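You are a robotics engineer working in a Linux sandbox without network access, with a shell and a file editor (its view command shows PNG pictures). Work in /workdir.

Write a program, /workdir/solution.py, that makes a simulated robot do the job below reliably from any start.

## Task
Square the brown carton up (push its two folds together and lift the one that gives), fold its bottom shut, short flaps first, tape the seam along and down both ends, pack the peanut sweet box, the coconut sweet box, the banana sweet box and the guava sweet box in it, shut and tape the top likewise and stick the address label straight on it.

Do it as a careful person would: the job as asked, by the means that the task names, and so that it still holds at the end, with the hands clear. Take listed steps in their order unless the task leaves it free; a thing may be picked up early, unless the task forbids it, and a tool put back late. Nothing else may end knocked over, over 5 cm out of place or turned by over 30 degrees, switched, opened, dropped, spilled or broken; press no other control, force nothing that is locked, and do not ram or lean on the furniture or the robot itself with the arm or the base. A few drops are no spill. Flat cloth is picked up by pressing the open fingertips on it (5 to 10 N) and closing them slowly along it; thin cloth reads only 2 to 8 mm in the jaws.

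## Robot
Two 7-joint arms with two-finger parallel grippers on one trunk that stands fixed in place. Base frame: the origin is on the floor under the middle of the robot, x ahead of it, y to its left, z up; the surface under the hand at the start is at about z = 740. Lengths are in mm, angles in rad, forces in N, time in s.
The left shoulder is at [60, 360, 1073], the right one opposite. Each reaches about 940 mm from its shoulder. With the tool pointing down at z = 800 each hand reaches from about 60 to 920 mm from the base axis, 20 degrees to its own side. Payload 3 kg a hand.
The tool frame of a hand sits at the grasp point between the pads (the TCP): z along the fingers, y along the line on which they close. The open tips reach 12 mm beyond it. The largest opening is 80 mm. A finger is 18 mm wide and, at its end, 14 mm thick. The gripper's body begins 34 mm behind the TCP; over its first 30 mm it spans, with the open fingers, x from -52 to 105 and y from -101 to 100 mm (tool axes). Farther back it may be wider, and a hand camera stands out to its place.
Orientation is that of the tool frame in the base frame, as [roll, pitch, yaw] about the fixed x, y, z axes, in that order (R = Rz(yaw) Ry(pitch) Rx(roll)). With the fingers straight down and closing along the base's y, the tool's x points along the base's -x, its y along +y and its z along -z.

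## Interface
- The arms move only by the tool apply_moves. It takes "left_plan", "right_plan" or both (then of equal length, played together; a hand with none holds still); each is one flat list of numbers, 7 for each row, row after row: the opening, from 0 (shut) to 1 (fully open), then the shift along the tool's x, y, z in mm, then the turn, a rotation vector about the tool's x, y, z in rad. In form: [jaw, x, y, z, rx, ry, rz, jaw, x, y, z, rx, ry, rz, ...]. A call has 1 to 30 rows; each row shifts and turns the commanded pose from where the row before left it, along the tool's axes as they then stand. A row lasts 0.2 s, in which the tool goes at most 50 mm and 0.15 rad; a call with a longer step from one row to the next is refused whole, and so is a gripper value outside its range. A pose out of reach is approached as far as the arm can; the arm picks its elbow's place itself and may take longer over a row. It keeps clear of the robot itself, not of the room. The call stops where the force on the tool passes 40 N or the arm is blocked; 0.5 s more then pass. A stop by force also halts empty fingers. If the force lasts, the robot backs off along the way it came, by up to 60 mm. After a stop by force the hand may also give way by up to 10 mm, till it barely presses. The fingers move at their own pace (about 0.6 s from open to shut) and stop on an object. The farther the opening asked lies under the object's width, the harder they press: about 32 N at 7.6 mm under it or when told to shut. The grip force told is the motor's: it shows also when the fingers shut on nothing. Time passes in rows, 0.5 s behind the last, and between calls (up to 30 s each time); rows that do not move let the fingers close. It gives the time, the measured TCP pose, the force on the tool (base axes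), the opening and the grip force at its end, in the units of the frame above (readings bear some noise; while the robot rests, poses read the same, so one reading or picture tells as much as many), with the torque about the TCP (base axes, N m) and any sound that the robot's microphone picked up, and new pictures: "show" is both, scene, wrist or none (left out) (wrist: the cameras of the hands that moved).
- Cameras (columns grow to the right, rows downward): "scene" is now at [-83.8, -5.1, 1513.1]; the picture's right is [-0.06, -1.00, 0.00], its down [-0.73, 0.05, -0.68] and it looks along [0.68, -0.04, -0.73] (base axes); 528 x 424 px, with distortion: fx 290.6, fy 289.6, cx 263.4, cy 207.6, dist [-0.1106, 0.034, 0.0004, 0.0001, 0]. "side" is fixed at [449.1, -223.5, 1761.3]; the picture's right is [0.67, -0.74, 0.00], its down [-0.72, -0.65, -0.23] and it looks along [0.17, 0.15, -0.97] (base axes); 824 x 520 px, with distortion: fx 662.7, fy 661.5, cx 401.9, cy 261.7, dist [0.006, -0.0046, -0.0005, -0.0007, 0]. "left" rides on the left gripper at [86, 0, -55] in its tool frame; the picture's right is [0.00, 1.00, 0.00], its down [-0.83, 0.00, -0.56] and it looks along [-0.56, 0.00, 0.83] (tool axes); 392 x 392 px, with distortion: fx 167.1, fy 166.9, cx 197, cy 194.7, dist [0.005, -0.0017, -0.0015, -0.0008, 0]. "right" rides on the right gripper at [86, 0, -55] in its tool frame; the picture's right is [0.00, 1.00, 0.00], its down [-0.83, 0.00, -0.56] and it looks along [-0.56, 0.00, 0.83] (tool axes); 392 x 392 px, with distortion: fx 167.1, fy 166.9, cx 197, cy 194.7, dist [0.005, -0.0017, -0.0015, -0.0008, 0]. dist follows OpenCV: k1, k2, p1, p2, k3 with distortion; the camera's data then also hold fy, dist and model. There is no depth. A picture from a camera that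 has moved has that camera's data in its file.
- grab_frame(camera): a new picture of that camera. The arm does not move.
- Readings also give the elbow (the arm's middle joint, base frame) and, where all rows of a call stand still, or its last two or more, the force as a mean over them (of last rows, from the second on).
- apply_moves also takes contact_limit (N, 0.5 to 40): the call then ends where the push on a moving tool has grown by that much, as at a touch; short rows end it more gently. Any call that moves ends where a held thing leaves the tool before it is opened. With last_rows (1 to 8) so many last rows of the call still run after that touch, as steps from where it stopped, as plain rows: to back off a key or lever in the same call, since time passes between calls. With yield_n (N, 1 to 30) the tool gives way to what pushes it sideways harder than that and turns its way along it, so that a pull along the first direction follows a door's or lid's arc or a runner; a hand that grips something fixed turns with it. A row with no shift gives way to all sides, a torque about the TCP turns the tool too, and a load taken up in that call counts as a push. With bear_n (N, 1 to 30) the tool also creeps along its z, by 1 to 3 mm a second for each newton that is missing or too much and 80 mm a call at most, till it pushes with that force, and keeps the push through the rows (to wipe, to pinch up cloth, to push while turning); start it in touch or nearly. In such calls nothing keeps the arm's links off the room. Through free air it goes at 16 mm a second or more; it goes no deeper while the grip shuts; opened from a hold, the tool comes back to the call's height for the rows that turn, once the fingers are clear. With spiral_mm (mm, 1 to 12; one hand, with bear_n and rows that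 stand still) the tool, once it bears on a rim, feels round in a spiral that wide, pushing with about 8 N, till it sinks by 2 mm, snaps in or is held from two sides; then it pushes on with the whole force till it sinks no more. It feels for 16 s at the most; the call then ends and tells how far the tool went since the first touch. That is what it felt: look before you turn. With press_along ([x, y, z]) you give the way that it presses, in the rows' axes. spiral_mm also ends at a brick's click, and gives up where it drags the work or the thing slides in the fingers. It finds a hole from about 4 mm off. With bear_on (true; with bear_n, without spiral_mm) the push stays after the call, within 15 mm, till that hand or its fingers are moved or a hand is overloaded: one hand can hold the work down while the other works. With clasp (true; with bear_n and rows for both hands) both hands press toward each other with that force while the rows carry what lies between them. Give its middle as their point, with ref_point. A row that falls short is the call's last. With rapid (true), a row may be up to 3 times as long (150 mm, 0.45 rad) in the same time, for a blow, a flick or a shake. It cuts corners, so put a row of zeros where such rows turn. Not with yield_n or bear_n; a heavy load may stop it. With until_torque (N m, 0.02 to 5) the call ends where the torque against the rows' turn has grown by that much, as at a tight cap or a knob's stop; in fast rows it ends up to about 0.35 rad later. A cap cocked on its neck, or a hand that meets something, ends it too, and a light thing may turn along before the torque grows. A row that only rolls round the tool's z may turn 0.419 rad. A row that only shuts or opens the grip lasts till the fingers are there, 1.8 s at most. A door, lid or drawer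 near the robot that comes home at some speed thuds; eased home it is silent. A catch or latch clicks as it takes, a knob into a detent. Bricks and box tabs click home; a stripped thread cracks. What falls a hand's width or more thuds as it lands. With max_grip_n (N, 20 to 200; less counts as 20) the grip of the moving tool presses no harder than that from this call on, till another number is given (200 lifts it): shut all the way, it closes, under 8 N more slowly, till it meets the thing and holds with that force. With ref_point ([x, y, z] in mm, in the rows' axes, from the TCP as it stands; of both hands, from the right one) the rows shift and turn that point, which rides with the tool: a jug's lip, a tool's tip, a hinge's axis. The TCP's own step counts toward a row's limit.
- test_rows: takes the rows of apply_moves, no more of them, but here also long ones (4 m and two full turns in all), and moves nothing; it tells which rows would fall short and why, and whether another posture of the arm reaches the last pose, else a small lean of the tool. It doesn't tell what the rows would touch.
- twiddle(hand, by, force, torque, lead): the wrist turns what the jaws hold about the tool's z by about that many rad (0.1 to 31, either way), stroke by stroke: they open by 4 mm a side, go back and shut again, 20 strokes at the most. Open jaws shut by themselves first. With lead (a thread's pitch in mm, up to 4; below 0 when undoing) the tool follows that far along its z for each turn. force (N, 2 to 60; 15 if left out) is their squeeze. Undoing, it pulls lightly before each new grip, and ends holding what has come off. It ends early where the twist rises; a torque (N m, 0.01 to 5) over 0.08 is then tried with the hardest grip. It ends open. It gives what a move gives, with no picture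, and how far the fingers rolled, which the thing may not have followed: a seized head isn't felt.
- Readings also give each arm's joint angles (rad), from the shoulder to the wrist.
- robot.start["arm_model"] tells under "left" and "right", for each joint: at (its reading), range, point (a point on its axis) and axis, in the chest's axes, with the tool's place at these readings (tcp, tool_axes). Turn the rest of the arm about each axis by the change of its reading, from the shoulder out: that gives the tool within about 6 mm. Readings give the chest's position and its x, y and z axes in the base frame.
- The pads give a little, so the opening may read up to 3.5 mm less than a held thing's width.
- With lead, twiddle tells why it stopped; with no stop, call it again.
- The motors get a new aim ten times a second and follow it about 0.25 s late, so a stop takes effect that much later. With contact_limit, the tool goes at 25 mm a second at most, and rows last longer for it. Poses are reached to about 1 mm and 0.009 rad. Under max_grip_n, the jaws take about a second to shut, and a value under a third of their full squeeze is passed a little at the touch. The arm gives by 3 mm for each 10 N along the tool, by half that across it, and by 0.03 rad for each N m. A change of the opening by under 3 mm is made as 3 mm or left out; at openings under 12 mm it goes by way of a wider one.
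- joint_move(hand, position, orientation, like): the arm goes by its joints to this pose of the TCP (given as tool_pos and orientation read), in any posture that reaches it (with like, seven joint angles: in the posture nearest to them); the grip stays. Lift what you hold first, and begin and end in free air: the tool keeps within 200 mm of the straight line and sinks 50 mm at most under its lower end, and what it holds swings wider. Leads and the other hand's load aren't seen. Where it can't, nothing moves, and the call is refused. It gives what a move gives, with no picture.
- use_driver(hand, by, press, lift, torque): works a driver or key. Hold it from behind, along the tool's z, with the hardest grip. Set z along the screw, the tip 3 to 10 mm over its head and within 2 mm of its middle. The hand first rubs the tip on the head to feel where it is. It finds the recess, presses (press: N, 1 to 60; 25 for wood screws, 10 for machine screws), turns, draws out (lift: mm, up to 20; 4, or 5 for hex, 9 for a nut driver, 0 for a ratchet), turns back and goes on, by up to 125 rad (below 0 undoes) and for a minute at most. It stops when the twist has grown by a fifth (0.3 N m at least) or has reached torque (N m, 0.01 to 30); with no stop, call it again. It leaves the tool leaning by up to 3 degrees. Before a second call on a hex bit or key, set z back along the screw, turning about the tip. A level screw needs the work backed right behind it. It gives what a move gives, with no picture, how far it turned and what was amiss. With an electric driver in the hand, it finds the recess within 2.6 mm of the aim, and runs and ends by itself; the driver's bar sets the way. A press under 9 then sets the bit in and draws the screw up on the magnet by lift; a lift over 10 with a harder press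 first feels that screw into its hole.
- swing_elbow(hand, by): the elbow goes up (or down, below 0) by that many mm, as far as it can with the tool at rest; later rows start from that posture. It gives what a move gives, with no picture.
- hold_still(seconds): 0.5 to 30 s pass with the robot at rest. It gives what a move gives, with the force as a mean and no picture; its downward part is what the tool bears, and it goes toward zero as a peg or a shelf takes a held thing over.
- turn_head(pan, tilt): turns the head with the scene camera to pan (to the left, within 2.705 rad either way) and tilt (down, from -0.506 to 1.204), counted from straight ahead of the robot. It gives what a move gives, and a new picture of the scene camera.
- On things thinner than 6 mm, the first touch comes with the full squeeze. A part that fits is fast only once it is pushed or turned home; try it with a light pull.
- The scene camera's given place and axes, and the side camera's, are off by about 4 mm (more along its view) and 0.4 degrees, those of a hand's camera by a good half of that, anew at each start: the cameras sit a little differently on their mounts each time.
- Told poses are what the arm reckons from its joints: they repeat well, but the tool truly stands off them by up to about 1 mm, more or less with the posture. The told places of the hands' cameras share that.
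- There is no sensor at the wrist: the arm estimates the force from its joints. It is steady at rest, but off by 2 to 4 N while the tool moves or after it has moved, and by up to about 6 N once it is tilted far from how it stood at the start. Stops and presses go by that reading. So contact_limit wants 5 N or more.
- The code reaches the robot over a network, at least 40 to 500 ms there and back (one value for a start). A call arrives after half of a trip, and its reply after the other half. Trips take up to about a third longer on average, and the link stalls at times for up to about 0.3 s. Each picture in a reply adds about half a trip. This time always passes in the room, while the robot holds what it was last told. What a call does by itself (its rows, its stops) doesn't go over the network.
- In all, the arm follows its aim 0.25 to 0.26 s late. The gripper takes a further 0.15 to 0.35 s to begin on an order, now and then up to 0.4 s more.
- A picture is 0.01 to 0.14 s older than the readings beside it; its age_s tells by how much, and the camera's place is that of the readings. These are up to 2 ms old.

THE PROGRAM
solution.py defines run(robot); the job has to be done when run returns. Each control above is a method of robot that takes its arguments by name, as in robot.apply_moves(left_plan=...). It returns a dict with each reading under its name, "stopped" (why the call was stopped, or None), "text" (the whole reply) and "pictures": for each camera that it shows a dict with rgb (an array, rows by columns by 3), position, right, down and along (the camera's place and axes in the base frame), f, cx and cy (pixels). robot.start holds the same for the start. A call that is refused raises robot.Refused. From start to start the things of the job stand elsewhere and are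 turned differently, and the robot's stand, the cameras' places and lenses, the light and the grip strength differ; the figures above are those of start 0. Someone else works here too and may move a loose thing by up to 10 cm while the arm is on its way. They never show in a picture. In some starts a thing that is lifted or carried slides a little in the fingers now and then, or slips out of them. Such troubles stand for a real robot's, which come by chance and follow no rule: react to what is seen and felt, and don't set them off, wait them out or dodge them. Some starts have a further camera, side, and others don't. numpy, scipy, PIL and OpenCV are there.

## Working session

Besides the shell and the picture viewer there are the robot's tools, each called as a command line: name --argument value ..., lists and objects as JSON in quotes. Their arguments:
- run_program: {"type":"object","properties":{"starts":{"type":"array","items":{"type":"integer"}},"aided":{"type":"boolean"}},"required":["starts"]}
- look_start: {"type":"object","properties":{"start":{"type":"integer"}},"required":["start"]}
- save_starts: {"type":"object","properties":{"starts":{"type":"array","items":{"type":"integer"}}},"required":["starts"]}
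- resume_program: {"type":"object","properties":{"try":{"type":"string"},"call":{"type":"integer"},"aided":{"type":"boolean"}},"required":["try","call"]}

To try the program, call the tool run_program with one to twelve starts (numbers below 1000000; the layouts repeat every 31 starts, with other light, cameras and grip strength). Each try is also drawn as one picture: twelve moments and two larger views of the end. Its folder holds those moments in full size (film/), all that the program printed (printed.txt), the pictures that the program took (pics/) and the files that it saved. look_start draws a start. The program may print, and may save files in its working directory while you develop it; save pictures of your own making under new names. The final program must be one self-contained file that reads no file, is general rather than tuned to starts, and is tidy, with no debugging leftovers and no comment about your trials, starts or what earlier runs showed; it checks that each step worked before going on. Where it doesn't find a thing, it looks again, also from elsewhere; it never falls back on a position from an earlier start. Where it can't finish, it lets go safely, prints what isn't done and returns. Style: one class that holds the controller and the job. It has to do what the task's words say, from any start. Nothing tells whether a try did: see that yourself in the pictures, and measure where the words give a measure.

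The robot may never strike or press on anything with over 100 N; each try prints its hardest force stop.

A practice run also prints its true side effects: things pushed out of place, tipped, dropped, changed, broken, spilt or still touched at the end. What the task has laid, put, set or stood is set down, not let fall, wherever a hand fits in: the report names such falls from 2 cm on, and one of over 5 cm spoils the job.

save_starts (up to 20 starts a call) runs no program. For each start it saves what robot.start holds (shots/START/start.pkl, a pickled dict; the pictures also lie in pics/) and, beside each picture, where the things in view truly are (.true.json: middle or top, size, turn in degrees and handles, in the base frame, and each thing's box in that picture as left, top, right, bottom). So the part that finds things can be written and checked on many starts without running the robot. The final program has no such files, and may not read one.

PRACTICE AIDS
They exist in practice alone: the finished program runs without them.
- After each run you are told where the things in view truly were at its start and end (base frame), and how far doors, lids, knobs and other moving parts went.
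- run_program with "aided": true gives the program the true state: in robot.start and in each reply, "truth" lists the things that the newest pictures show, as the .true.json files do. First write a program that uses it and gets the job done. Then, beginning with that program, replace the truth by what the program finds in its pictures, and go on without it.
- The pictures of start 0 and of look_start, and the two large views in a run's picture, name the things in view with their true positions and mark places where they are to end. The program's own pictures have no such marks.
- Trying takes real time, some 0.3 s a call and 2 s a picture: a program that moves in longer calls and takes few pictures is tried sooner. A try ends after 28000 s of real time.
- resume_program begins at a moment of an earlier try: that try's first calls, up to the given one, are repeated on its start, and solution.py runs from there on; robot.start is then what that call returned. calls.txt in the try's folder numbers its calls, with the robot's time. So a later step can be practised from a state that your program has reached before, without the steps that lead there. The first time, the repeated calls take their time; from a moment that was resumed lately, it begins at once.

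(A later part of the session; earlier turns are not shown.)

run_program --starts '[68,86,88,62,65,66,69,71]' --aided true

```text
start 68: the program ran to its end; ended at 189 s after 143 calls; force stops 1, the hardest at 40 N; side effects: none; picture: runs/091_start68/film.png
truly, at the start (base frame, mm): brown carton middle [761.0, -146.0, 742.0], turned -108.0 degrees; peanut sweet box middle [636.0, 150.0, 759.0], turned 90.0 degrees; brown carton inside top [718.0, -132.0, 818.0], turned -108.0 degrees; coconut sweet box middle [626.0, 294.0, 757.0], turned 125.0 degrees; banana sweet box middle [717.0, 56.0, 755.0], turned -163.0 degrees; guava sweet box middle [863.0, 96.0, 758.0], turned 143.0 degrees; address label middle [778.0, 274.0, 815.0], turned -83.0 degrees; brown carton back bottom flap middle [630.0, -260.0, 751.0], turned to 0.0 degrees (shut 90.0, open 0.0); brown carton back wall middle [714.0, -288.0, 751.0], turned to 178.0 degrees (shut 90.0, open 0.0); label feeder middle [810.0, 278.0, 777.0], turned -83.0 degrees; brown carton back top flap middle [798.0, -316.0, 751.0], turned to 0.0 degrees (shut 90.0, open 0.0); brown carton front bottom flap middle [676.0, -118.0, 742.0], turned to 0.0 degrees (shut 90.0, open 0.0); brown carton left bottom flap middle [690.0, -91.0, 748.0], turned to 0.0 degrees (shut 90.0, open 0.0); brown carton left wall middle [770.0, -117.0, 748.0], turned to 2.0 degrees (shut 90.0, open 0.0); brown carton front top flap middle [845.0, -174.0, 742.0], turned to 0.0 degrees (shut 90.0, open 0.0); brown carton left top flap middle [851.0, -144.0, 748.0], turned to 0.0 degrees (shut 90.0, open 0.0)
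truly, at the end (base frame, mm): brown carton middle [632.0, -144.0, 742.0], turned -88.0 degrees; peanut sweet box middle [608.0, 150.0, 759.0], turned 179.0 degrees; brown carton inside top [587.0, -146.0, 818.0], turned -88.0 degrees; coconut sweet box middle [608.0, 299.0, 757.0], turned 45.0 degrees; banana sweet box middle [733.0, 100.0, 755.0], turned 44.0 degrees; guava sweet box middle [809.0, 426.0, 758.0], turned 90.0 degrees; address label middle [778.0, 274.0, 815.0], turned -83.0 degrees; brown carton right wall middle [638.0, -324.0, 744.0], turned to 2.0 degrees (shut 90.0, open 0.0); brown carton left wall middle [631.0, -114.0, 748.0], turned to 2.0 degrees (shut 90.0, open 0.0); brown carton back wall middle [637.0, -294.0, 751.0], turned to 178.0 degrees (shut 90.0, open 0.0); brown carton right bottom flap middle [554.0, -327.0, 744.0], turned to -0.0 degrees (shut 90.0, open 0.0); brown carton right top flap middle [723.0, -321.0, 744.0], turned to -0.0 degrees (shut 90.0, open 0.0); brown carton back bottom flap middle [549.0, -297.0, 751.0], turned to 0.0 degrees (shut 90.0, open 0.0); brown carton left bottom flap middle [546.0, -117.0, 748.0], turned to 0.0 degrees (shut 90.0, open 0.0); brown carton left top flap middle [716.0, -111.0, 748.0], turned to 0.0 degrees (shut 90.0, open 0.0); brown carton back top flap middle [726.0, -291.0, 751.0], turned to 0.0 degrees (shut 90.0, open 0.0)
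truly, parts that move: brown carton back bottom flap turns from 90 (shut) to 0 (open) degrees: 0 at the start, 0 to 0 on the way, 0 at the end; brown carton back wall turns from 90 (shut) to 0 (open) degrees: 178 at the start, 178 to 178 on the way, 178 at the end; brown carton back top flap turns from 90 (shut) to 0 (open) degrees: 0 at the start, 0 to 0 on the way, 0 at the end; brown carton front bottom flap turns from 90 (shut) to 0 (open) degrees: 0 at the start, 0 to 0 on the way, 0 at the end; brown carton left bottom flap turns from 90 (shut) to 0 (open) degrees: 0 at the start, 0 to 0 on the way, 0 at the end; brown carton left wall turns from 90 (shut) to 0 (open) degrees: 2 at the start, 2 to 2 on the way, 2 at the end; brown carton front top flap turns from 90 (shut) to 0 (open) degrees: 0 at the start, 0 to 0 on the way, 0 at the end; brown carton left top flap turns from 90 (shut) to 0 (open) degrees: 0 at the start, 0 to 0 on the way, 0 at the end
TROUBLE square_up 142 stopped in row 4 (left hand): the force on the tool passed its limit at 40 N (the readings are from after the stop); the commanded pose is now the measured one

start 86: the program ran to its end; ended at 444 s after 305 calls; force stops 0; side effects: parcel front bottom is still touched; parcel gun is still touched; picture: runs/091_start86/film.png
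truly, at the start (base frame, mm): peanut sweet box middle [352.0, 32.0, 759.0], turned -167.0 degrees; brown carton inside top [426.0, -219.0, 818.0], turned 20.0 degrees; coconut sweet box middle [306.0, 219.0, 757.0], turned -173.0 degrees; banana sweet box middle [416.0, 143.0, 755.0], turned 15.0 degrees; guava sweet box middle [424.0, 241.0, 758.0], turned -140.0 degrees; address label middle [624.0, 111.0, 815.0], turned -83.0 degrees; brown carton left bottom flap middle [411.0, -267.0, 748.0], turned to 0.0 degrees (shut 90.0, open 0.0); brown carton front bottom flap middle [441.0, -260.0, 742.0], turned to 0.0 degrees (shut 90.0, open 0.0); brown carton left wall middle [382.0, -187.0, 748.0], turned to 2.0 degrees (shut 90.0, open 0.0); brown carton back bottom flap middle [582.0, -209.0, 751.0], turned to 0.0 degrees (shut 90.0, open 0.0); label feeder middle [657.0, 115.0, 777.0], turned -83.0 degrees; red tape gun middle [485.0, -483.0, 769.0], turned 24.0 degrees; brown carton back wall middle [551.0, -125.0, 751.0], turned to 178.0 degrees (shut 90.0, open 0.0); brown carton left top flap middle [353.0, -107.0, 748.0], turned to 0.0 degrees (shut 90.0, open 0.0); brown carton front top flap middle [380.0, -93.0, 742.0], turned to 0.0 degrees (shut 90.0, open 0.0); brown carton back top flap middle [521.0, -42.0, 751.0], turned to 0.0 degrees (shut 90.0, open 0.0)
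truly, at the end (base frame, mm): brown carton middle [517.0, -103.0, 866.0], turned 171.0 degrees; peanut sweet box middle [343.0, 325.0, 759.0], turned -179.0 degrees; coconut sweet box middle [306.0, 219.0, 757.0], turned -173.0 degrees; banana sweet box middle [542.0, 250.0, 755.0], turned -90.0 degrees; guava sweet box middle [424.0, 241.0, 758.0], turned -140.0 degrees; address label middle [624.0, 111.0, 815.0], turned -83.0 degrees; brown carton front bottom flap middle [511.0, -141.0, 917.0], turned to 90.3 degrees (shut 90.0, open 0.0); red tape gun middle [336.0, -156.0, 1063.0], turned -8.0 degrees; brown carton right bottom flap middle [438.0, -168.0, 913.0], turned to 90.0 degrees (shut 90.0, open 0.0); brown carton left bottom flap middle [573.0, -189.0, 913.0], turned to 90.0 degrees (shut 90.0, open 0.0); brown carton back bottom flap middle [499.0, -217.0, 917.0], turned to 90.3 degrees (shut 90.0, open 0.0); brown carton right wall middle [400.0, -163.0, 866.0], turned to 89.8 degrees (shut 90.0, open 0.0); brown carton back wall middle [494.0, -255.0, 866.0], turned to 90.2 degrees (shut 90.0, open 0.0); brown carton front top flap middle [517.0, -103.0, 778.0], turned to 0.8 degrees (shut 90.0, open 0.0); brown carton right top flap middle [400.0, -163.0, 782.0], turned to -0.0 degrees (shut 90.0, open 0.0); label feeder middle [657.0, 115.0, 777.0], turned -83.0 degrees
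truly, parts that move: brown carton left bottom flap turns from 90 (shut) to 0 (open) degrees: 0 at the start, 0 to 105.9 on the way, 90 at the end; brown carton front bottom flap turns from 90 (shut) to 0 (open) degrees: 0 at the start, -76.4 to 90.3 on the way, 90.3 at the end; brown carton left wall turns from 90 (shut) to 0 (open) degrees: 2 at the start, 2 to 135 on the way, 89.8 at the end; brown carton back bottom flap turns from 90 (shut) to 0 (open) degrees: 0 at the start, -77.1 to 90.3 on the way, 90.3 at the end; brown carton back wall turns from 90 (shut) to 0 (open) degrees: 178 at the start, 45 to 178 on the way, 90.2 at the end; brown carton left top flap turns from 90 (shut) to 0 (open) degrees: 0 at the start, 0 to 0 on the way, 0 at the end; brown carton front top flap turns from 90 (shut) to 0 (open) degrees: 0 at the start, 0 to 1.3 on the way, 0.8 at the end; brown carton back top flap turns from 90 (shut) to 0 (open) degrees: 0 at the start, -0.2 to 1.8 on the way, 1.8 at the end
TROUBLE tape 304 out of reach: right hand would fall short: row 6, 9 (row 6: joint 4 at its end (1 is at the shoulder); short by 5.0 mm and 0.017 rad; another posture of the arm reaches the last pose)

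start 88: the program ran to its end; ended at 111 s after 99 calls; force stops 1, the hardest at 40 N; side effects: parcel back is still touched; parcel left is still touched; picture: runs/091_start88/film.png
truly, at the start (base frame, mm): brown carton middle [409.0, -249.0, 742.0], turned -101.0 degrees; peanut sweet box middle [334.0, 4.0, 759.0], turned 135.0 degrees; brown carton inside top [365.0, -241.0, 818.0], turned -101.0 degrees; coconut sweet box middle [362.0, 251.0, 757.0], turned 3.0 degrees; banana sweet box middle [500.0, -29.0, 755.0], turned -153.0 degrees; guava sweet box middle [402.0, 109.0, 758.0], turned 1.0 degrees; address label middle [634.0, -29.0, 815.0], turned -72.0 degrees; brown carton back top flap middle [469.0, -413.0, 751.0], turned to 0.0 degrees (shut 90.0, open 0.0); label feeder middle [665.0, -18.0, 777.0], turned -72.0 degrees; brown carton front top flap middle [496.0, -265.0, 742.0], turned to 0.0 degrees (shut 90.0, open 0.0); brown carton left top flap middle [498.0, -235.0, 748.0], turned to 0.0 degrees (shut 90.0, open 0.0); brown carton back wall middle [381.0, -396.0, 751.0], turned to 178.0 degrees (shut 90.0, open 0.0); brown carton left wall middle [415.0, -219.0, 748.0], turned to 2.0 degrees (shut 90.0, open 0.0); red tape gun middle [542.0, -594.0, 769.0], turned -1.0 degrees; brown carton back bottom flap middle [294.0, -380.0, 751.0], turned to 0.0 degrees (shut 90.0, open 0.0); brown carton front bottom flap middle [322.0, -233.0, 742.0], turned to 0.0 degrees (shut 90.0, open 0.0)
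truly, at the end (base frame, mm): brown carton middle [411.0, -247.0, 742.0], turned -100.0 degrees; peanut sweet box middle [515.0, 151.0, 759.0], turned 135.0 degrees; brown carton inside top [367.0, -239.0, 818.0], turned -100.0 degrees; coconut sweet box middle [362.0, 251.0, 757.0], turned 3.0 degrees; banana sweet box middle [642.0, 123.0, 755.0], turned 90.0 degrees; guava sweet box middle [402.0, 109.0, 758.0], turned 1.0 degrees; address label middle [634.0, -29.0, 815.0], turned -72.0 degrees; brown carton back wall middle [384.0, -395.0, 751.0], turned to 178.0 degrees (shut 90.0, open 0.0); brown carton left wall middle [416.0, -218.0, 748.0], turned to 2.0 degrees (shut 90.0, open 0.0); brown carton back bottom flap middle [296.0, -379.0, 751.0], turned to 0.0 degrees (shut 90.0, open 0.0); brown carton front bottom flap middle [323.0, -231.0, 742.0], turned to 0.0 degrees (shut 90.0, open 0.0); brown carton back top flap middle [471.0, -411.0, 751.0], turned to 0.0 degrees (shut 90.0, open 0.0); brown carton front top flap middle [498.0, -263.0, 742.0], turned to 0.0 degrees (shut 90.0, open 0.0); brown carton left bottom flap middle [333.0, -202.0, 748.0], turned to 0.0 degrees (shut 90.0, open 0.0); brown carton left top flap middle [500.0, -233.0, 748.0], turned to 0.0 degrees (shut 90.0, open 0.0); red tape gun middle [542.0, -594.0, 769.0], turned -1.0 degrees
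truly, parts that move: brown carton back top flap turns from 90 (shut) to 0 (open) degrees: 0 at the start, 0 to 0 on the way, 0 at the end; brown carton front top flap turns from 90 (shut) to 0 (open) degrees: 0 at the start, 0 to 0 on the way, 0 at the end; brown carton left top flap turns from 90 (shut) to 0 (open) degrees: 0 at the start, 0 to 0 on the way, 0 at the end; brown carton back wall turns from 90 (shut) to 0 (open) degrees: 178 at the start, 178 to 178 on the way, 178 at the end; brown carton left wall turns from 90 (shut) to 0 (open) degrees: 2 at the start, 2 to 2 on the way, 2 at the end; brown carton back bottom flap turns from 90 (shut) to 0 (open) degrees: 0 at the start, 0 to 0 on the way, 0 at the end; brown carton front bottom flap turns from 90 (shut) to 0 (open) degrees: 0 at the start, 0 to 0 on the way, 0 at the end; brown carton right top flap turns from 90 (shut) to 0 (open) degrees: -0 at the start, -0 to -0 on the way, -0 at the end
TROUBLE square_up 98 stopped in row 2 (right hand): the force on the tool passed its limit at 40 N (the readings are from after the stop); the commanded pose is now the measured one

start 62: the program ran to its end; ended at 136 s after 124 calls; force stops 1, the hardest at 40 N; side effects: parcel right is still touched; parcel left is still touched; picture: runs/091_start62/film.png
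truly, at the start (base frame, mm): brown carton middle [637.0, -204.0, 742.0], turned -86.0 degrees; peanut sweet box middle [723.0, 244.0, 759.0], turned -174.0 degrees; brown carton inside top [592.0, -207.0, 818.0], turned -86.0 degrees; coconut sweet box middle [566.0, 120.0, 757.0], turned 22.0 degrees; banana sweet box middle [637.0, -10.0, 755.0], turned 176.0 degrees; guava sweet box middle [772.0, -51.0, 758.0], turned 178.0 degrees; address label middle [759.0, 62.0, 815.0], turned -97.0 degrees; brown carton back bottom flap middle [559.0, -360.0, 751.0], turned to 0.0 degrees (shut 90.0, open 0.0); brown carton back wall middle [647.0, -353.0, 751.0], turned to 178.0 degrees (shut 90.0, open 0.0); brown carton back top flap middle [736.0, -347.0, 751.0], turned to 0.0 degrees (shut 90.0, open 0.0); brown carton front bottom flap middle [548.0, -210.0, 742.0], turned to 0.0 degrees (shut 90.0, open 0.0); brown carton left bottom flap middle [550.0, -180.0, 748.0], turned to 0.0 degrees (shut 90.0, open 0.0); label feeder middle [792.0, 58.0, 777.0], turned -97.0 degrees; brown carton left wall middle [635.0, -174.0, 748.0], turned to 2.0 degrees (shut 90.0, open 0.0); brown carton front top flap middle [725.0, -197.0, 742.0], turned to 0.0 degrees (shut 90.0, open 0.0); brown carton left top flap middle [719.0, -168.0, 748.0], turned to 0.0 degrees (shut 90.0, open 0.0)
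truly, at the end (base frame, mm): brown carton middle [606.0, -333.0, 745.0], turned -91.0 degrees; peanut sweet box middle [723.0, 244.0, 759.0], turned -174.0 degrees; brown carton inside top [560.0, -333.0, 821.0], turned -91.0 degrees; coconut sweet box middle [566.0, 120.0, 757.0], turned 22.0 degrees; banana sweet box middle [530.0, 1.0, 755.0], turned 90.0 degrees; guava sweet box middle [553.0, 225.0, 758.0], turned 180.0 degrees; address label middle [759.0, 62.0, 815.0], turned -97.0 degrees; brown carton left wall middle [606.0, -266.0, 813.0], turned to 58.8 degrees (shut 90.0, open 0.0); brown carton right wall middle [601.0, -479.0, 807.0], turned to 58.8 degrees (shut 90.0, open 0.0); brown carton back wall middle [602.0, -413.0, 875.0], turned to 121.2 degrees (shut 90.0, open 0.0); brown carton right bottom flap middle [516.0, -477.0, 806.0], turned to -0.0 degrees (shut 90.0, open 0.0); brown carton left top flap middle [691.0, -268.0, 814.0], turned to 0.0 degrees (shut 90.0, open 0.0); brown carton left bottom flap middle [521.0, -264.0, 812.0], turned to 0.0 degrees (shut 90.0, open 0.0); brown carton back bottom flap middle [513.0, -410.0, 874.0], turned to 0.0 degrees (shut 90.0, open 0.0); brown carton right top flap middle [686.0, -481.0, 808.0], turned to -0.0 degrees (shut 90.0, open 0.0); brown carton back top flap middle [690.0, -415.0, 877.0], turned to 0.0 degrees (shut 90.0, open 0.0)
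truly, parts that move: brown carton back bottom flap turns from 90 (shut) to 0 (open) degrees: 0 at the start, 0 to 0 on the way, 0 at the end; brown carton back wall turns from 90 (shut) to 0 (open) degrees: 178 at the start, 121.2 to 178 on the way, 121.2 at the end; brown carton back top flap turns from 90 (shut) to 0 (open) degrees: 0 at the start, 0 to 0 on the way, 0 at the end; brown carton front bottom flap turns from 90 (shut) to 0 (open) degrees: 0 at the start, 0 to 0 on the way, 0 at the end; brown carton left bottom flap turns from 90 (shut) to 0 (open) degrees: 0 at the start, 0 to 0 on the way, 0 at the end; brown carton left wall turns from 90 (shut) to 0 (open) degrees: 2 at the start, 2 to 58.8 on the way, 58.8 at the end; brown carton front top flap turns from 90 (shut) to 0 (open) degrees: 0 at the start, 0 to 0 on the way, 0 at the end; brown carton left top flap turns from 90 (shut) to 0 (open) degrees: 0 at the start, 0 to 0 on the way, 0 at the end
TROUBLE square_up 123 stopped in row 10 (left hand): the force on the tool passed its limit at 40 N (the readings are from after the stop); the commanded pose is now the measured one

start 65: the program ran to its end; ended at 59 s after 48 calls; force stops 1, the hardest at 40 N; side effects: parcel peanut is still touched; picture: runs/091_start65/film.png
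truly, at the start (base frame, mm): brown carton middle [628.0, -229.0, 742.0], turned -79.0 degrees; peanut sweet box middle [624.0, -1.0, 759.0], turned -76.0 degrees; brown carton inside top [585.0, -238.0, 818.0], turned -79.0 degrees; coconut sweet box middle [586.0, 145.0, 757.0], turned 135.0 degrees; banana sweet box middle [730.0, -8.0, 755.0], turned 66.0 degrees; guava sweet box middle [714.0, 176.0, 758.0], turned 56.0 degrees; address label middle [839.0, 13.0, 815.0], turned -121.0 degrees; brown carton left bottom flap middle [539.0, -216.0, 748.0], turned to 0.0 degrees (shut 90.0, open 0.0); brown carton front bottom flap middle [541.0, -246.0, 742.0], turned to 0.0 degrees (shut 90.0, open 0.0); brown carton back bottom flap middle [570.0, -393.0, 751.0], turned to 0.0 degrees (shut 90.0, open 0.0); brown carton left wall middle [623.0, -200.0, 748.0], turned to 2.0 degrees (shut 90.0, open 0.0); brown carton back wall middle [658.0, -376.0, 751.0], turned to 178.0 degrees (shut 90.0, open 0.0); brown carton left top flap middle [706.0, -183.0, 748.0], turned to 0.0 degrees (shut 90.0, open 0.0); brown carton front top flap middle [716.0, -212.0, 742.0], turned to 0.0 degrees (shut 90.0, open 0.0); label feeder middle [868.0, -4.0, 777.0], turned -121.0 degrees; brown carton back top flap middle [745.0, -359.0, 751.0], turned to 0.0 degrees (shut 90.0, open 0.0)
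truly, at the end (base frame, mm): brown carton middle [628.0, -229.0, 742.0], turned -79.0 degrees; peanut sweet box middle [583.0, 15.0, 759.0], turned -73.0 degrees; brown carton inside top [585.0, -238.0, 818.0], turned -79.0 degrees; coconut sweet box middle [586.0, 145.0, 757.0], turned 135.0 degrees; banana sweet box middle [730.0, -8.0, 755.0], turned 66.0 degrees; guava sweet box middle [714.0, 176.0, 758.0], turned 56.0 degrees; address label middle [839.0, 13.0, 815.0], turned -121.0 degrees; brown carton left wall middle [623.0, -200.0, 748.0], turned to 2.0 degrees (shut 90.0, open 0.0); brown carton left top flap middle [706.0, -183.0, 748.0], turned to 0.0 degrees (shut 90.0, open 0.0); brown carton left bottom flap middle [539.0, -216.0, 748.0], turned to 0.0 degrees (shut 90.0, open 0.0); brown carton front top flap middle [716.0, -212.0, 742.0], turned to 0.0 degrees (shut 90.0, open 0.0); label feeder middle [868.0, -4.0, 777.0], turned -121.0 degrees; brown carton front bottom flap middle [541.0, -246.0, 742.0], turned to 0.0 degrees (shut 90.0, open 0.0); brown carton back bottom flap middle [570.0, -393.0, 751.0], turned to 0.0 degrees (shut 90.0, open 0.0); brown carton back wall middle [658.0, -376.0, 751.0], turned to 178.0 degrees (shut 90.0, open 0.0); brown carton back top flap middle [745.0, -359.0, 751.0], turned to 0.0 degrees (shut 90.0, open 0.0)
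truly, parts that move: brown carton left bottom flap turns from 90 (shut) to 0 (open) degrees: 0 at the start, 0 to 0 on the way, 0 at the end; brown carton front bottom flap turns from 90 (shut) to 0 (open) degrees: 0 at the start, 0 to 0 on the way, 0 at the end; brown carton back bottom flap turns from 90 (shut) to 0 (open) degrees: 0 at the start, 0 to 0 on the way, 0 at the end; brown carton left wall turns from 90 (shut) to 0 (open) degrees: 2 at the start, 2 to 2 on the way, 2 at the end; brown carton back wall turns from 90 (shut) to 0 (open) degrees: 178 at the start, 178 to 178 on the way, 178 at the end; brown carton left top flap turns from 90 (shut) to 0 (open) degrees: 0 at the start, 0 to 0 on the way, 0 at the end; brown carton front top flap turns from 90 (shut) to 0 (open) degrees: 0 at the start, 0 to 0 on the way, 0 at the end; brown carton back top flap turns from 90 (shut) to 0 (open) degrees: 0 at the start, 0 to 0 on the way, 0 at the end
TROUBLE square_up 47 stopped in row 1 (left hand): the force on the tool passed its limit at 40 N (the readings are from after the stop); the commanded pose is now the measured one

start 66: the program ran to its end; ended at 122 s after 94 calls; force stops 1, the hardest at 40 N; side effects: none; picture: runs/091_start66/film.png
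truly, at the start (base frame, mm): brown carton middle [657.0, -71.0, 742.0], turned -94.0 degrees; peanut sweet box middle [536.0, 143.0, 759.0], turned 34.0 degrees; brown carton inside top [613.0, -68.0, 818.0], turned -94.0 degrees; coconut sweet box middle [554.0, 292.0, 757.0], turned -70.0 degrees; banana sweet box middle [714.0, 113.0, 755.0], turned 81.0 degrees; guava sweet box middle [832.0, 276.0, 758.0], turned -102.0 degrees; address label middle [830.0, 110.0, 815.0], turned -82.0 degrees; brown carton back bottom flap middle [559.0, -215.0, 751.0], turned to 0.0 degrees (shut 90.0, open 0.0); brown carton back wall middle [648.0, -221.0, 751.0], turned to 178.0 degrees (shut 90.0, open 0.0); brown carton front bottom flap middle [569.0, -66.0, 742.0], turned to 0.0 degrees (shut 90.0, open 0.0); brown carton back top flap middle [737.0, -226.0, 751.0], turned to 0.0 degrees (shut 90.0, open 0.0); brown carton left bottom flap middle [575.0, -36.0, 748.0], turned to 0.0 degrees (shut 90.0, open 0.0); brown carton left wall middle [659.0, -41.0, 748.0], turned to 2.0 degrees (shut 90.0, open 0.0); brown carton front top flap middle [746.0, -77.0, 742.0], turned to 0.0 degrees (shut 90.0, open 0.0); brown carton left top flap middle [744.0, -46.0, 748.0], turned to 0.0 degrees (shut 90.0, open 0.0); red tape gun middle [775.0, -458.0, 769.0], turned 26.0 degrees
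truly, at the end (base frame, mm): brown carton middle [580.0, -83.0, 742.0], turned -88.0 degrees; peanut sweet box middle [536.0, 143.0, 759.0], turned 34.0 degrees; brown carton inside top [535.0, -85.0, 818.0], turned -88.0 degrees; coconut sweet box middle [554.0, 292.0, 757.0], turned -70.0 degrees; banana sweet box middle [677.0, 127.0, 755.0], turned -45.0 degrees; guava sweet box middle [832.0, 276.0, 758.0], turned -102.0 degrees; address label middle [830.0, 110.0, 815.0], turned -82.0 degrees; brown carton right wall middle [587.0, -263.0, 744.0], turned to 2.0 degrees (shut 90.0, open 0.0); brown carton left wall middle [579.0, -53.0, 748.0], turned to 2.0 degrees (shut 90.0, open 0.0); brown carton back wall middle [586.0, -233.0, 751.0], turned to 178.0 degrees (shut 90.0, open 0.0); brown carton right bottom flap middle [502.0, -266.0, 744.0], turned to -0.0 degrees (shut 90.0, open 0.0); brown carton right top flap middle [672.0, -260.0, 744.0], turned to -0.0 degrees (shut 90.0, open 0.0); brown carton back bottom flap middle [497.0, -236.0, 751.0], turned to 0.0 degrees (shut 90.0, open 0.0); brown carton left bottom flap middle [494.0, -56.0, 748.0], turned to 0.0 degrees (shut 90.0, open 0.0); brown carton left top flap middle [664.0, -50.0, 748.0], turned to 0.0 degrees (shut 90.0, open 0.0); brown carton back top flap middle [675.0, -229.0, 751.0], turned to 0.0 degrees (shut 90.0, open 0.0)
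truly, parts that move: brown carton back bottom flap turns from 90 (shut) to 0 (open) degrees: 0 at the start, 0 to 0 on the way, 0 at the end; brown carton back wall turns from 90 (shut) to 0 (open) degrees: 178 at the start, 178 to 178 on the way, 178 at the end; brown carton front bottom flap turns from 90 (shut) to 0 (open) degrees: 0 at the start, 0 to 0 on the way, 0 at the end; brown carton back top flap turns from 90 (shut) to 0 (open) degrees: 0 at the start, 0 to 0 on the way, 0 at the end; brown carton left bottom flap turns from 90 (shut) to 0 (open) degrees: 0 at the start, 0 to 0 on the way, 0 at the end; brown carton left wall turns from 90 (shut) to 0 (open) degrees: 2 at the start, 2 to 2 on the way, 2 at the end; brown carton front top flap turns from 90 (shut) to 0 (open) degrees: 0 at the start, 0 to 0 on the way, 0 at the end; brown carton left top flap turns from 90 (shut) to 0 (open) degrees: 0 at the start, 0 to 0 on the way, 0 at the end
TROUBLE square_up 93 stopped in row 4 (left hand): the force on the tool passed its limit at 40 N (the readings are from after the stop); the commanded pose is now the measured one

start 69: the program ran to its end; ended at 693 s after 488 calls; force stops 0; side effects: parcel back top is still touched; parcel front top is still touched; coconut sweet box was let fall 3 cm into its place; picture: runs/091_start69/film.png
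truly, at the start (base frame, mm): brown carton middle [575.0, -213.0, 742.0], turned -78.0 degrees; peanut sweet box middle [474.0, 63.0, 759.0], turned 102.0 degrees; brown carton inside top [532.0, -223.0, 818.0], turned -78.0 degrees; coconut sweet box middle [479.0, 277.0, 757.0], turned 117.0 degrees; banana sweet box middle [601.0, 61.0, 755.0], turned 102.0 degrees; guava sweet box middle [695.0, 53.0, 758.0], turned 74.0 degrees; address label middle [671.0, 215.0, 815.0], turned -90.0 degrees; brown carton back bottom flap middle [519.0, -378.0, 751.0], turned to 0.0 degrees (shut 90.0, open 0.0); brown carton front bottom flap middle [488.0, -232.0, 742.0], turned to 0.0 degrees (shut 90.0, open 0.0); brown carton left bottom flap middle [486.0, -201.0, 748.0], turned to 0.0 degrees (shut 90.0, open 0.0); brown carton back wall middle [606.0, -360.0, 751.0], turned to 178.0 degrees (shut 90.0, open 0.0); brown carton left wall middle [569.0, -184.0, 748.0], turned to 2.0 degrees (shut 90.0, open 0.0); brown carton back top flap middle [693.0, -342.0, 751.0], turned to 0.0 degrees (shut 90.0, open 0.0); brown carton left top flap middle [652.0, -166.0, 748.0], turned to 0.0 degrees (shut 90.0, open 0.0); brown carton front top flap middle [662.0, -195.0, 742.0], turned to 0.0 degrees (shut 90.0, open 0.0); label feeder middle [704.0, 215.0, 777.0], turned -90.0 degrees
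truly, at the end (base frame, mm): brown carton middle [591.0, -114.0, 792.0], turned -14.0 degrees; peanut sweet box middle [631.0, -204.0, 766.0], turned 166.0 degrees; brown carton inside top [573.0, -188.0, 748.0], turned -14.0 degrees; coconut sweet box middle [527.0, -184.0, 764.0], turned -14.0 degrees; banana sweet box middle [627.0, -203.0, 800.0], turned 167.0 degrees; guava sweet box middle [526.0, -179.0, 799.0], turned -12.0 degrees; address label middle [671.0, 215.0, 815.0], turned -90.0 degrees; brown carton front top flap middle [584.0, -142.0, 868.0], turned to 49.5 degrees (shut 90.0, open 0.0); brown carton back top flap middle [562.0, -236.0, 869.0], turned to 47.3 degrees (shut 90.0, open 0.0); brown carton right top flap middle [640.0, -205.0, 841.0], turned to 86.8 degrees (shut 90.0, open 0.0); brown carton left top flap middle [507.0, -172.0, 841.0], turned to 87.0 degrees (shut 90.0, open 0.0); brown carton back wall middle [555.0, -263.0, 792.0], turned to 90.2 degrees (shut 90.0, open 0.0); brown carton front bottom flap middle [582.0, -151.0, 742.0], turned to 90.0 degrees (shut 90.0, open 0.0); brown carton back bottom flap middle [564.0, -226.0, 742.0], turned to 90.0 degrees (shut 90.0, open 0.0); brown carton right wall middle [677.0, -214.0, 792.0], turned to 89.8 degrees (shut 90.0, open 0.0); brown carton left wall middle [469.0, -163.0, 792.0], turned to 89.8 degrees (shut 90.0, open 0.0)
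truly, parts that move: brown carton back bottom flap turns from 90 (shut) to 0 (open) degrees: 0 at the start, -78.5 to 90.3 on the way, 90 at the end; brown carton front bottom flap turns from 90 (shut) to 0 (open) degrees: 0 at the start, -77.1 to 90.3 on the way, 90 at the end; brown carton left bottom flap turns from 90 (shut) to 0 (open) degrees: 0 at the start, 0 to 106.4 on the way, 89.7 at the end; brown carton back wall turns from 90 (shut) to 0 (open) degrees: 178 at the start, 45 to 178 on the way, 90.2 at the end; brown carton left wall turns from 90 (shut) to 0 (open) degrees: 2 at the start, 2 to 135 on the way, 89.8 at the end; brown carton back top flap turns from 90 (shut) to 0 (open) degrees: 0 at the start, -77.3 to 47.3 on the way, 47.3 at the end; brown carton left top flap turns from 90 (shut) to 0 (open) degrees: 0 at the start, 0 to 104.6 on the way, 87 at the end; brown carton front top flap turns from 90 (shut) to 0 (open) degrees: 0 at the start, -77.2 to 49.5 on the way, 49.5 at the end
TROUBLE fold_long_flaps2 487 out of reach: left hand would fall short: row 6, 11 (row 6: joint 1, 2 at its end (1 is at the shoulder); short by 6.0 mm and 0.0 rad; another posture of the arm reaches the last pose)

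start 71: the program ran to its end; ended at 372 s after 282 calls; force stops 0; side effects: parcel back bottom is still touched; parcel front bottom is still touched; picture: runs/091_start71/film.png
truly, at the start (base frame, mm): brown carton middle [722.0, -158.0, 742.0], turned -102.0 degrees; peanut sweet box middle [641.0, 124.0, 759.0], turned -42.0 degrees; brown carton inside top [678.0, -149.0, 818.0], turned -102.0 degrees; coconut sweet box middle [639.0, 281.0, 757.0], turned -62.0 degrees; banana sweet box middle [756.0, 76.0, 755.0], turned -40.0 degrees; guava sweet box middle [764.0, 301.0, 758.0], turned 107.0 degrees; address label middle [871.0, 105.0, 815.0], turned -110.0 degrees; brown carton back bottom flap middle [604.0, -286.0, 751.0], turned to 0.0 degrees (shut 90.0, open 0.0); brown carton back wall middle [691.0, -305.0, 751.0], turned to 178.0 degrees (shut 90.0, open 0.0); brown carton front bottom flap middle [635.0, -140.0, 742.0], turned to 0.0 degrees (shut 90.0, open 0.0); brown carton left bottom flap middle [645.0, -111.0, 748.0], turned to 0.0 degrees (shut 90.0, open 0.0); brown carton left wall middle [728.0, -128.0, 748.0], turned to 2.0 degrees (shut 90.0, open 0.0); brown carton back top flap middle [778.0, -323.0, 751.0], turned to 0.0 degrees (shut 90.0, open 0.0); brown carton front top flap middle [809.0, -176.0, 742.0], turned to 0.0 degrees (shut 90.0, open 0.0); brown carton left top flap middle [811.0, -146.0, 748.0], turned to 0.0 degrees (shut 90.0, open 0.0)
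truly, at the end (base frame, mm): brown carton middle [647.0, -25.0, 866.0], turned 173.0 degrees; peanut sweet box middle [641.0, 400.0, 759.0], turned 0.0 degrees; brown carton inside top [638.0, -101.0, 911.0], turned 173.0 degrees; coconut sweet box middle [639.0, 281.0, 757.0], turned -62.0 degrees; banana sweet box middle [766.0, 174.0, 755.0], turned 0.0 degrees; guava sweet box middle [764.0, 301.0, 758.0], turned 107.0 degrees; address label middle [871.0, 105.0, 815.0], turned -110.0 degrees; brown carton right bottom flap middle [569.0, -94.0, 914.0], turned to 89.6 degrees (shut 90.0, open 0.0); brown carton back bottom flap middle [633.0, -140.0, 919.0], turned to 87.7 degrees (shut 90.0, open 0.0); brown carton front bottom flap middle [642.0, -63.0, 918.0], turned to 88.0 degrees (shut 90.0, open 0.0); brown carton right wall middle [531.0, -89.0, 866.0], turned to 89.7 degrees (shut 90.0, open 0.0); brown carton back wall middle [628.0, -178.0, 866.0], turned to 90.3 degrees (shut 90.0, open 0.0); brown carton left bottom flap middle [706.0, -110.0, 914.0], turned to 89.6 degrees (shut 90.0, open 0.0); brown carton right top flap middle [531.0, -89.0, 782.0], turned to 0.0 degrees (shut 90.0, open 0.0); brown carton left wall middle [744.0, -114.0, 866.0], turned to 89.7 degrees (shut 90.0, open 0.0); brown carton back top flap middle [628.0, -177.0, 778.0], turned to 1.1 degrees (shut 90.0, open 0.0)
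truly, parts that move: brown carton back bottom flap turns from 90 (shut) to 0 (open) degrees: 0 at the start, -77.6 to 90.3 on the way, 87.7 at the end; brown carton back wall turns from 90 (shut) to 0 (open) degrees: 178 at the start, 45 to 178 on the way, 90.3 at the end; brown carton front bottom flap turns from 90 (shut) to 0 (open) degrees: 0 at the start, -76.7 to 90.3 on the way, 88 at the end; brown carton left bottom flap turns from 90 (shut) to 0 (open) degrees: 0 at the start, 0 to 107.1 on the way, 89.6 at the end; brown carton left wall turns from 90 (shut) to 0 (open) degrees: 2 at the start, 2 to 135 on the way, 89.7 at the end; brown carton back top flap turns from 90 (shut) to 0 (open) degrees: 0 at the start, -0.2 to 1.6 on the way, 1.1 at the end; brown carton front top flap turns from 90 (shut) to 0 (open) degrees: 0 at the start, -0.2 to 1.1 on the way, 1.1 at the end; brown carton left top flap turns from 90 (shut) to 0 (open) degrees: 0 at the start, 0 to 0 on the way, 0 at the end
TROUBLE tape 281 stopped in row 4 (right hand): the held thing left the tool; the commanded pose is now the measured one
```

```bash
cd /workdir; for n in 68 66 88 62 65; do echo "== $n"; grep -v "^  see\|^STEP" runs/091_start$n/out.txt | tail -9 | cut -c1-170; tail -n 5 runs/091_start$n/log.txt | head -3 | sed -E 's/q\[[^]]*\]//g' | cut -c1-200; done
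```

```text
== 68
   still flat [-3.52 -2.8  -0.49] 0.97
press [-5.6  0.2 12.8]
  MOVED brown carton [ 761. -146.  742.]@170.9 -> [ 633. -144.  742.]@174.7 yaw -88.0 tilt 0
slid [-1.   2.6 12.4]
   still flat [-1.87  2.11 -1.14] 0.91
TROUBLE square_up 142 stopped in row 4 (left hand): the force on the tool passed its limit at 40 N (the readings are from after the stop); the commanded pose is now the m
 #143 t=189 trouble: c=[ 635. -219.  746.] x=[ 0.04 -1.   -0.  ] z=[ 1.    0.04 -0.  ] th=2.0 kB=0 kt=0 lB=0 lt=0 rB=-0 rt=-0 Fl[0.8 0.2 0.5] Fr[-0.5  0.8  0.2] 
left [627.8 -20.3 752.2] [0.133, 0.983, 0.536, 1.574, -0.658, 0.773, -0.581]
right [ 631.  -389.8  765.6] [-0.012, 0.682, -0.037, 1.888, 0.009, 0.833, -0.869]
138 t=186.1 l [628.1, -20.3, 775.2] F[-0.2, 0.9, -0.6] g60.0  | r [630.1, -389.9, 785.9] F[-0.7, 1.3, -0.4] g80.1   
139 t=None l None FNone gNone qNone | r None FNone gNone qNone  
140 t=None l None FNone gNone qNone | r None FNone gNone qNone  
== 66
   still flat [-0.37 -1.77 -0.19] 0.98
press [-5.2 -0.9 16.2]
  MOVED brown carton [658. -71. 742.]@104.4 -> [581. -82. 742.]@107.2 yaw -88.0 tilt 0
slid [ 2.1  2.2 13.8]
   still flat [ 0.61  2.1  -0.65] 0.90
TROUBLE square_up 93 stopped in row 4 (left hand): the force on the tool passed its limit at 40 N (the readings are from after the stop); the commanded pose is now the me
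 #94 t=122 trouble: c=[ 583. -158.  746.] x=[ 0.04 -1.   -0.  ] z=[1.   0.04 0.  ] th=2.0 kB=0 kt=0 lB=0 lt=0 rB=-0 rt=-0 Fl[ 0.5 -0.3  1.6] Fr[-0.5  1.   0.4] 
left [575.1  41.  752.9] [0.312, 0.719, 0.23, 1.951, -0.318, 0.504, -0.778]
right [ 575.9 -329.8  765.5] [0.164, 0.571, -0.101, 2.11, 0.096, 0.726, -0.824]
89 t=119.0 l [575.0, 40.8, 776.4] F[-0.2, 0.3, 2.3] g60.0  | r [575.8, -329.8, 786.7] F[0.6, 1.2, 0.5] g80.1   
90 t=None l None FNone gNone qNone | r None FNone gNone qNone  
91 t=None l None FNone gNone qNone | r None FNone gNone qNone  
== 88
   still banana [ 1.27  1.88 -0.29] 0.94
gap 47.1
  MOVED banana sweet box [641. 124. 814.]@88.7 -> [642. 123. 755.]@91.0 yaw 90.0 tilt 0
   still flat [-0.48 -3.3  -0.27] 0.98
press [-4.4 -0.2 22.3]
TROUBLE square_up 98 stopped in row 2 (right hand): the force on the tool passed its limit at 40 N (the readings are from after the stop); the commanded pose is now the m
 #99 t=111 trouble: c=[ 397. -321.  746.] x=[-0.18 -0.98  0.  ] z=[ 0.98 -0.18  0.  ] th=2.0 kB=0 kt=0 fB=0 ft=0 lB=0 lt=0 Fl[-1.1  0.7  0.4] Fr[ 0.2 -0.1  2.6] 
left [ 430.   339.5 1058.4] [-0.295, -0.567, 0.33, 2.63, 0.204, 1.063, -0.115]
right [ 395.2 -320.4  764.9] [0.098, 0.272, -0.01, 2.861, -0.133, 0.01, 0.36]
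92 t=None l None FNone gNone qNone | r None FNone gNone qNone  
94 t=106.8 l [429.9, 339.5, 1058.4] F[-0.6, 1.1, -0.6] g70.0  | r [393.3, -322.3, 786.2] F[0.6, 1.1, 1.6] g80.1   
96 t=109.5 l [429.6, 339.7, 1058.4] F[-0.8, 0.9, -0.8] g70.0  | r [393.2, -322.3, 764.6] F[-4.4, -0.2, 22.3] g80.1   
== 62
squeeze [-2.3 27.3  9.5] [ -1.2 -26.3  -0.5]
25 [-0.7  4.7  0.8] [-2.4 -5.2 -1.6]
  MOVED brown carton [ 609. -222.  745.]@131.4 -> [ 608. -269.  744.]@133.3 yaw -92.0 tilt 1
40 [-3.1  8.2  0.6] [-0.1 -4.4  0.6]
  MOVED brown carton [ 608. -269.  744.]@133.3 -> [ 606. -333.  745.]@135.8 yaw -91.0 tilt 1
TROUBLE square_up 123 stopped in row 10 (left hand): the force on the tool passed its limit at 40 N (the readings are from after the stop); the commanded pose is now the 
 #124 t=136 trouble: c=[ 604. -373.  810.] x=[-0.02 -1.   -0.02] z=[ 1.   -0.03  0.02] th=58.7 kB=0 kt=0 lB=0 lt=0 rB=-0 rt=-0 Fl[-1.2  0.9  1.6] Fr[-0.6 -2.4  1.1] 
left [ 609.4 -214.9  754. ] [0.616, 1.173, 0.244, 1.131, 0.031, 0.66, -0.937]
right [ 588.9 -497.3  886.6] [-0.087, 0.382, -0.159, 2.025, 0.007, 0.993, -0.984]
117 t=128.4 l [618.3, -111.5, 752.0] F[-2.4, 27.3, 9.0] g60.1  | r [591.2, -453.1, 783.6] F[-1.3, -27.9, 0.5] g80.1   
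119 t=131.4 l [613.7, -107.4, 751.9] F[-0.7, 4.7, 0.8] g60.1  | r [590.9, -445.0, 819.1] F[-2.4, -5.2, -1.6] g79.9   
121 t=133.3 l [611.9, -153.3, 752.4] F[-3.1, 8.2, 0.6] g59.8  | r [589.6, -472.8, 853.1] F[-0.1, -4.4, 0.6] g79.9   
== 65
spots [ 602. -320.] (np.float64(577.0), -180) 40.75463326301889 105.25089491215284 []
   still peanut [ 1.04  0.78 -0.25] 0.88
  MOVED peanut sweet box [624.  -1. 759.]@None -> [557.  11. 759.]@54.2 yaw -73.0 tilt 0
  MOVED peanut sweet box [557.  11. 759.]@54.2 -> [583.  15. 759.]@58.6 yaw -73.0 tilt 0
TROUBLE square_up 47 stopped in row 1 (left hand): the force on the tool passed its limit at 40 N (the readings are from after the stop); the commanded pose is now the me
 #48 t=59 trouble: c=[ 643. -303.  746.] x=[ 0.19 -0.98  0.  ] z=[ 0.98  0.19 -0.  ] th=2.0 kB=0 kt=0 fB=0 ft=0 lB=0 lt=0 Fl[-2.1  3.2  8.9] Fr[ 0.4 -1.2 -0.9] 
left [622.4   2.6 790.3] [0.328, 0.775, 0.258, 1.712, -0.269, 0.695, -0.602]
right [ 429.7 -460.3 1060.8] [-0.002, -0.51, -0.246, 2.592, -0.14, 1.054, -0.148]
42 t=50.9 l [620.5, 4.8, 849.4] F[0.0, -0.4, 0.4] g73.9  | r [429.6, -460.3, 1060.7] F[0.9, -0.9, -1.4] g79.9   
43 t=None l None FNone gNone qNone | r None FNone gNone qNone  
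45 t=54.2 l [622.6, 5.2, 789.2] F[-3.5, 4.1, 21.2] g74.2  | r [429.4, -460.2, 1060.9] F[1.6, -1.0, 0.3] g79.9   
```

```bash
cd /workdir && ls -ld --time-style=full-iso runs/090_start6 runs/091_start{68,86,69,71} | awk '{print $7,$9}'; for n in 86 69 71; do echo "== $n"; sed -n '/STEP stand_up/,$p' runs/091_start$n/out.txt | grep "carton 0\|rips\|TROUBLE\|MOVED red\|hover\|feel\|gun \|shorts\|^(" | sed -E 's/kB=.*//; s/ x=.*Fl/ Fl/' | cut -c1-130 | tail -n 32; done; tail -n 6 runs/091_start71/log.txt | sed -E 's/q\[[^]]*\]//g; s/l \[.*\| //' | cut -c1-200
```

```text
07:59:42.370198929 runs/090_start6
08:12:54.494232340 runs/091_start68
08:27:47.778270017 runs/091_start69
08:18:00.210245234 runs/091_start71
08:20:35.734251794 runs/091_start86
== 86
  #160 carton 0.90 [ 443.  -175.4  818.5] yaw -91.9 [86.] | err [ 1.   -5.22 -0.05] 0.4 th=89 
  #188 carton 0.92 [ 507.81 -182.53  867.  ] yaw -0.2 [10.  7.  4.  4.] | err [-0.89 -2.14  0.8 ] -0.6 th=87 
  #200 carton 0.91 [ 506.87 -183.5   867.  ] yaw -0.4 [-49. -46.   7.   2.] | err [-2.13 -1.    0.8 ] -0.3 th=87 
 #209 t=302 shorts: c=[ 508. -179.  866.] x=[-0.98  0.18  0.  ] z=[ 0. -0. -1.] th=92.5 
  #218 carton 0.89 [ 511.16 -181.92  867.  ] yaw -8.5 [-49. -47.  43.  60.] | err [ 1.67 -1.09  0.91] 0.9 th=91 
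  #246 carton 0.92 [ 506.27 -178.38  867.  ] yaw -7.7 [57. 65. 93. 81.] | err [ 0.77 -0.18  0.8 ] 1.0 th=90 
  see gun True 0.93 [ 483.7  -484.25] 24.0 err [-1.3  -1.25] 0.0
   still gun [-1.86 -0.63  0.1 ] 0.95
hover True
  feel 3.0 2.5217899561035892 1.6999999999999993
  feel 0.0 0.3981199235128088 4.699999999999999
  feel -3.0 0.390068475205112 12.8
  gun up centre [ 0.4 -0.1  0.8] handle [-93.6 -17.9  -0.2] droop -0.6 [-1.6  4.8 -5.1]
(133.5, -47, -8) [132.3 -18.1 -47.6] [-0.3  4.  -5. ] 0.05 22.1
(111.5, -44, -8) [117.2 -16.7 -43.9] [ 4.5  3.9 -6.6] -0.82 22.1 rip
(111.5, 3, -8) [112.9 -15.3   4.2] [-0.3  3.5 -4.5] -0.24 22.1 rip
(106.5, 12, -8) [106.8 -15.   11.7] [ 0.4  4.1 -5.4] 0.02 22.1
(45, 7.5, -8) [47.5 -5.1 11.3] [1.1 3.9 4.4] -0.32 22.1 rip rip rip
(-108.5, 6, -45) [-105.4   13.9    7.1] [1.4 3.9 1.7] -0.69 22.6 rip rip rip rip rip rip rip rip
TROUBLE tape 304 out of reach: right hand would fall short: row 6, 9 (row 6: joint 4 at its end (1 is at the shoulder); short by 5
== 69
 #156 t=218 shorts: c=[ 572. -194.  866.] x=[-0.99  0.17  0.  ] z=[ 0.  0. -1.] th=95.5 
  #165 carton 0.91 [ 573.93 -197.23  867.  ] yaw -9.6 [-50. -50.  81.  72.] | err [ 2.93 -0.92  0.8 ] 0.5 th=90 
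  #193 carton 0.92 [ 571.71 -195.2   867.  ] yaw -10.0 [54. 54. 96. 88.] | err [ 3.71 -1.2   0.8 ] -0.3 th=90 
  see gun True 0.94 [ 721.74 -564.76] 13.8 
   still gun [-1.31  0.24 -0.06] 0.96
hover True
  feel 3.0 2.440881128457363 0.7999999999999999
  feel 0.0 0.9917129466406323 5.4
  gun up centre [ 0.2 -0.2  0.8] handle [-93.7 -17.5   0.2] droop -0.4 [-2.4  2.1 -2. ]
(133.5, -47, -8) [130.3 -22.8 -48. ] [-2.1  2.7 -1.4] 0.24 22.1
(111.5, -44, -8) [115.7 -21.2 -44.4] [ 3.7  0.8 -2.1] -0.79 22.1 rip
(111.5, 3, -8) [111.2 -19.9   3.2] [-0.1  1.6  0.2] -0.04 22.1 rip
(106.5, 12, -8) [104.  -19.   11.9] [-1.8  3.2 -1.1] 0.2 22.1
(45, 7.5, -8) [46.7 -5.8 10.9] [-0.7  2.8 10.8] 0.02 22.1 rip rip rip
(-108.5, 6, -45) [-103.2   18.7    8.5] [-1.4  1.5  5.9] -0.58 22.1 rip rip rip rip rip rip rip
(-119.5, -1, -58) [-120.    22.2   -6.3] [-6.   2.7 -1.7] 0.77 22.1 rip
(-113.5, -16, -58) [-117.6   21.9  -22.5] [-8.8  2.  -0.7] 1.11 22.1 rip
(-113.5, -44, -58) [-116.8   21.9  -50.3] [-9.3  3.   0.1] 0.94 22.1 rip
(-130.5, -44, -58) [-127.3   22.1  -46.2] [-1.   1.8 -2.4] 0.19 22.1
rips 2 10 2 43.3
  MOVED red tape gun [ 687. -505.  815.]@392.8 -> [ 722. -566.  770.]@395.7 yaw 14.0 tilt 1
  gun down centre [-1.6 -0.4  0.5] handle [-94.4 -17.7   0.6] droop 0.0 [-0.6  1.  -2.8]
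  #279 carton 0.91 [ 571.5  -195.85  867.  ] yaw -8.0 [127.  81. 130. 111.] | err [ 2.   -0.85  0.8 ] 1.2 th=90 
  #314 carton 0.95 [ 575.65 -198.72  792.75] yaw -7.7 [7. 7. 0. 5.] | err [ 2.15 -2.32  0.55] 0.5 th=90 
  #339 carton 0.94 [ 573.52 -196.61  792.75] yaw -7.0 [-55. -44.   1.   4.] | err [1.5  1.42 0.42] 0.6 th=90 kt=-43 fB=90 ft=-43 l
  #369 carton 0.94 [ 574.01 -195.56  792.75] yaw -7.0 [-57. -44.   0.   2.] | err [2.02 0.93 0.67] 0.6 th=90 
  #399 carton 0.94 [ 571.74 -192.94  792.75] yaw -6.8 [-57. -44.   1.   2.] | err [1.02 1.24 0.54] 1.0 th=90 kt=-43 fB=90 ft=-43 l
  #429 carton 0.94 [ 572.22 -191.43  792.75] yaw -6.6 [-55. -44.   0.   2.] | err [1.93 0.93 0.58] 0.7 th=90 kt=-43 fB=90 ft=-43 l
  #450 carton 0.92 [ 571.68 -192.95  792.75] yaw -6.5 [-43. -43.   0.   4.] | err [ 1.68 -0.95  0.55] 1.1 th=90 
 #459 t=644 shorts: c=[ 573. -188.  792.] Fl[1.1 1.  6.4] Fr[2.2 1.6 5.8] 
  #468 carton 0.90 [ 576.7  -190.26  792.75] yaw -12.9 [-42. -43.  77.  69.] | err [ 3.74 -1.78  0.58] 0.9 th=90 kt=-43 fB=90 ft=-
TROUBLE fold_long_flaps2 487 out of reach: left hand would fall short: row 6, 11 (row 6: joint 1, 2 at its end (1 is at the should
== 71
  #149 carton 0.90 [ 646.04 -254.44  818.5 ] yaw -87.0 [87.] | err [ 1.86 -3.19 -0.05] 0.0 th=89 
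  #175 carton 0.94 [ 641.78 -102.85  867.  ] yaw -0.8 [7. 7. 3. 2.] | err [-3.72  1.84  0.8 ] -1.1 th=85 
  #187 carton 0.92 [ 640.72 -102.8   867.  ] yaw -1.0 [-44. -47.   6.   1.] | err [-3.78  1.7   0.8 ] -0.3 th=86 
 #196 t=248 shorts: c=[ 640. -103.  866.] x=[-0.99  0.15 -0.  ] z=[ 0.  0. -1.] th=92.4 
  #205 carton 0.92 [ 643.29 -103.5   867.  ] yaw -6.6 [-43. -46.  77.  61.] | err [1.29 1.   0.8 ] 1.1 th=90 
  #233 carton 0.94 [ 638.39 -101.73  867.  ] yaw -6.1 [55. 56. 99. 85.] | err [ 0.89 -0.23  0.8 ] 0.6 th=90 
  see gun True 0.92 [ 863.99 -451.4 ] 4.5 
   still gun [ 0.22  0.6  -0.01] 0.97
hover True
  MOVED red tape gun [ 864. -452.  769.]@342.9 -> [ 821. -446.  769.]@344.6 yaw 4.0 tilt 0
   still gun [-1.   -0.82 -0.3 ] 0.97
hover True
  feel 3.0 2.7338526879275378 1.5
  feel 0.0 0.44351996437478647 0.7999999999999998
  feel -3.0 0.41055375102439484 10.1
TROUBLE tape 281 stopped in row 4 (right hand): the held thing left the tool; the commanded pose is now the measured one
273 t=366.4 r [638.0, -426.6, 940.3] F[1.3, -0.5, -6.8] g22.1   
275 t=367.5 r [637.9, -427.0, 936.4] F[-0.2, -0.7, -5.2] g22.1   
277 t=368.6 r [638.4, -426.5, 934.1] F[0.1, -1.3, -5.9] g22.1   
279 t=369.8 r [638.8, -426.7, 934.0] F[0.6, -2.1, 3.4] g22.1   
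281 t=372.0 r [638.2, -426.5, 1081.5] F[1.3, 0.1, -2.0] g0.0   stopped in row 4 (right hand): the held thing left the tool; the commanded pose is now the measured one
282 t=None l None FNone gNone qNone | r None FNone gNone qNone  
```

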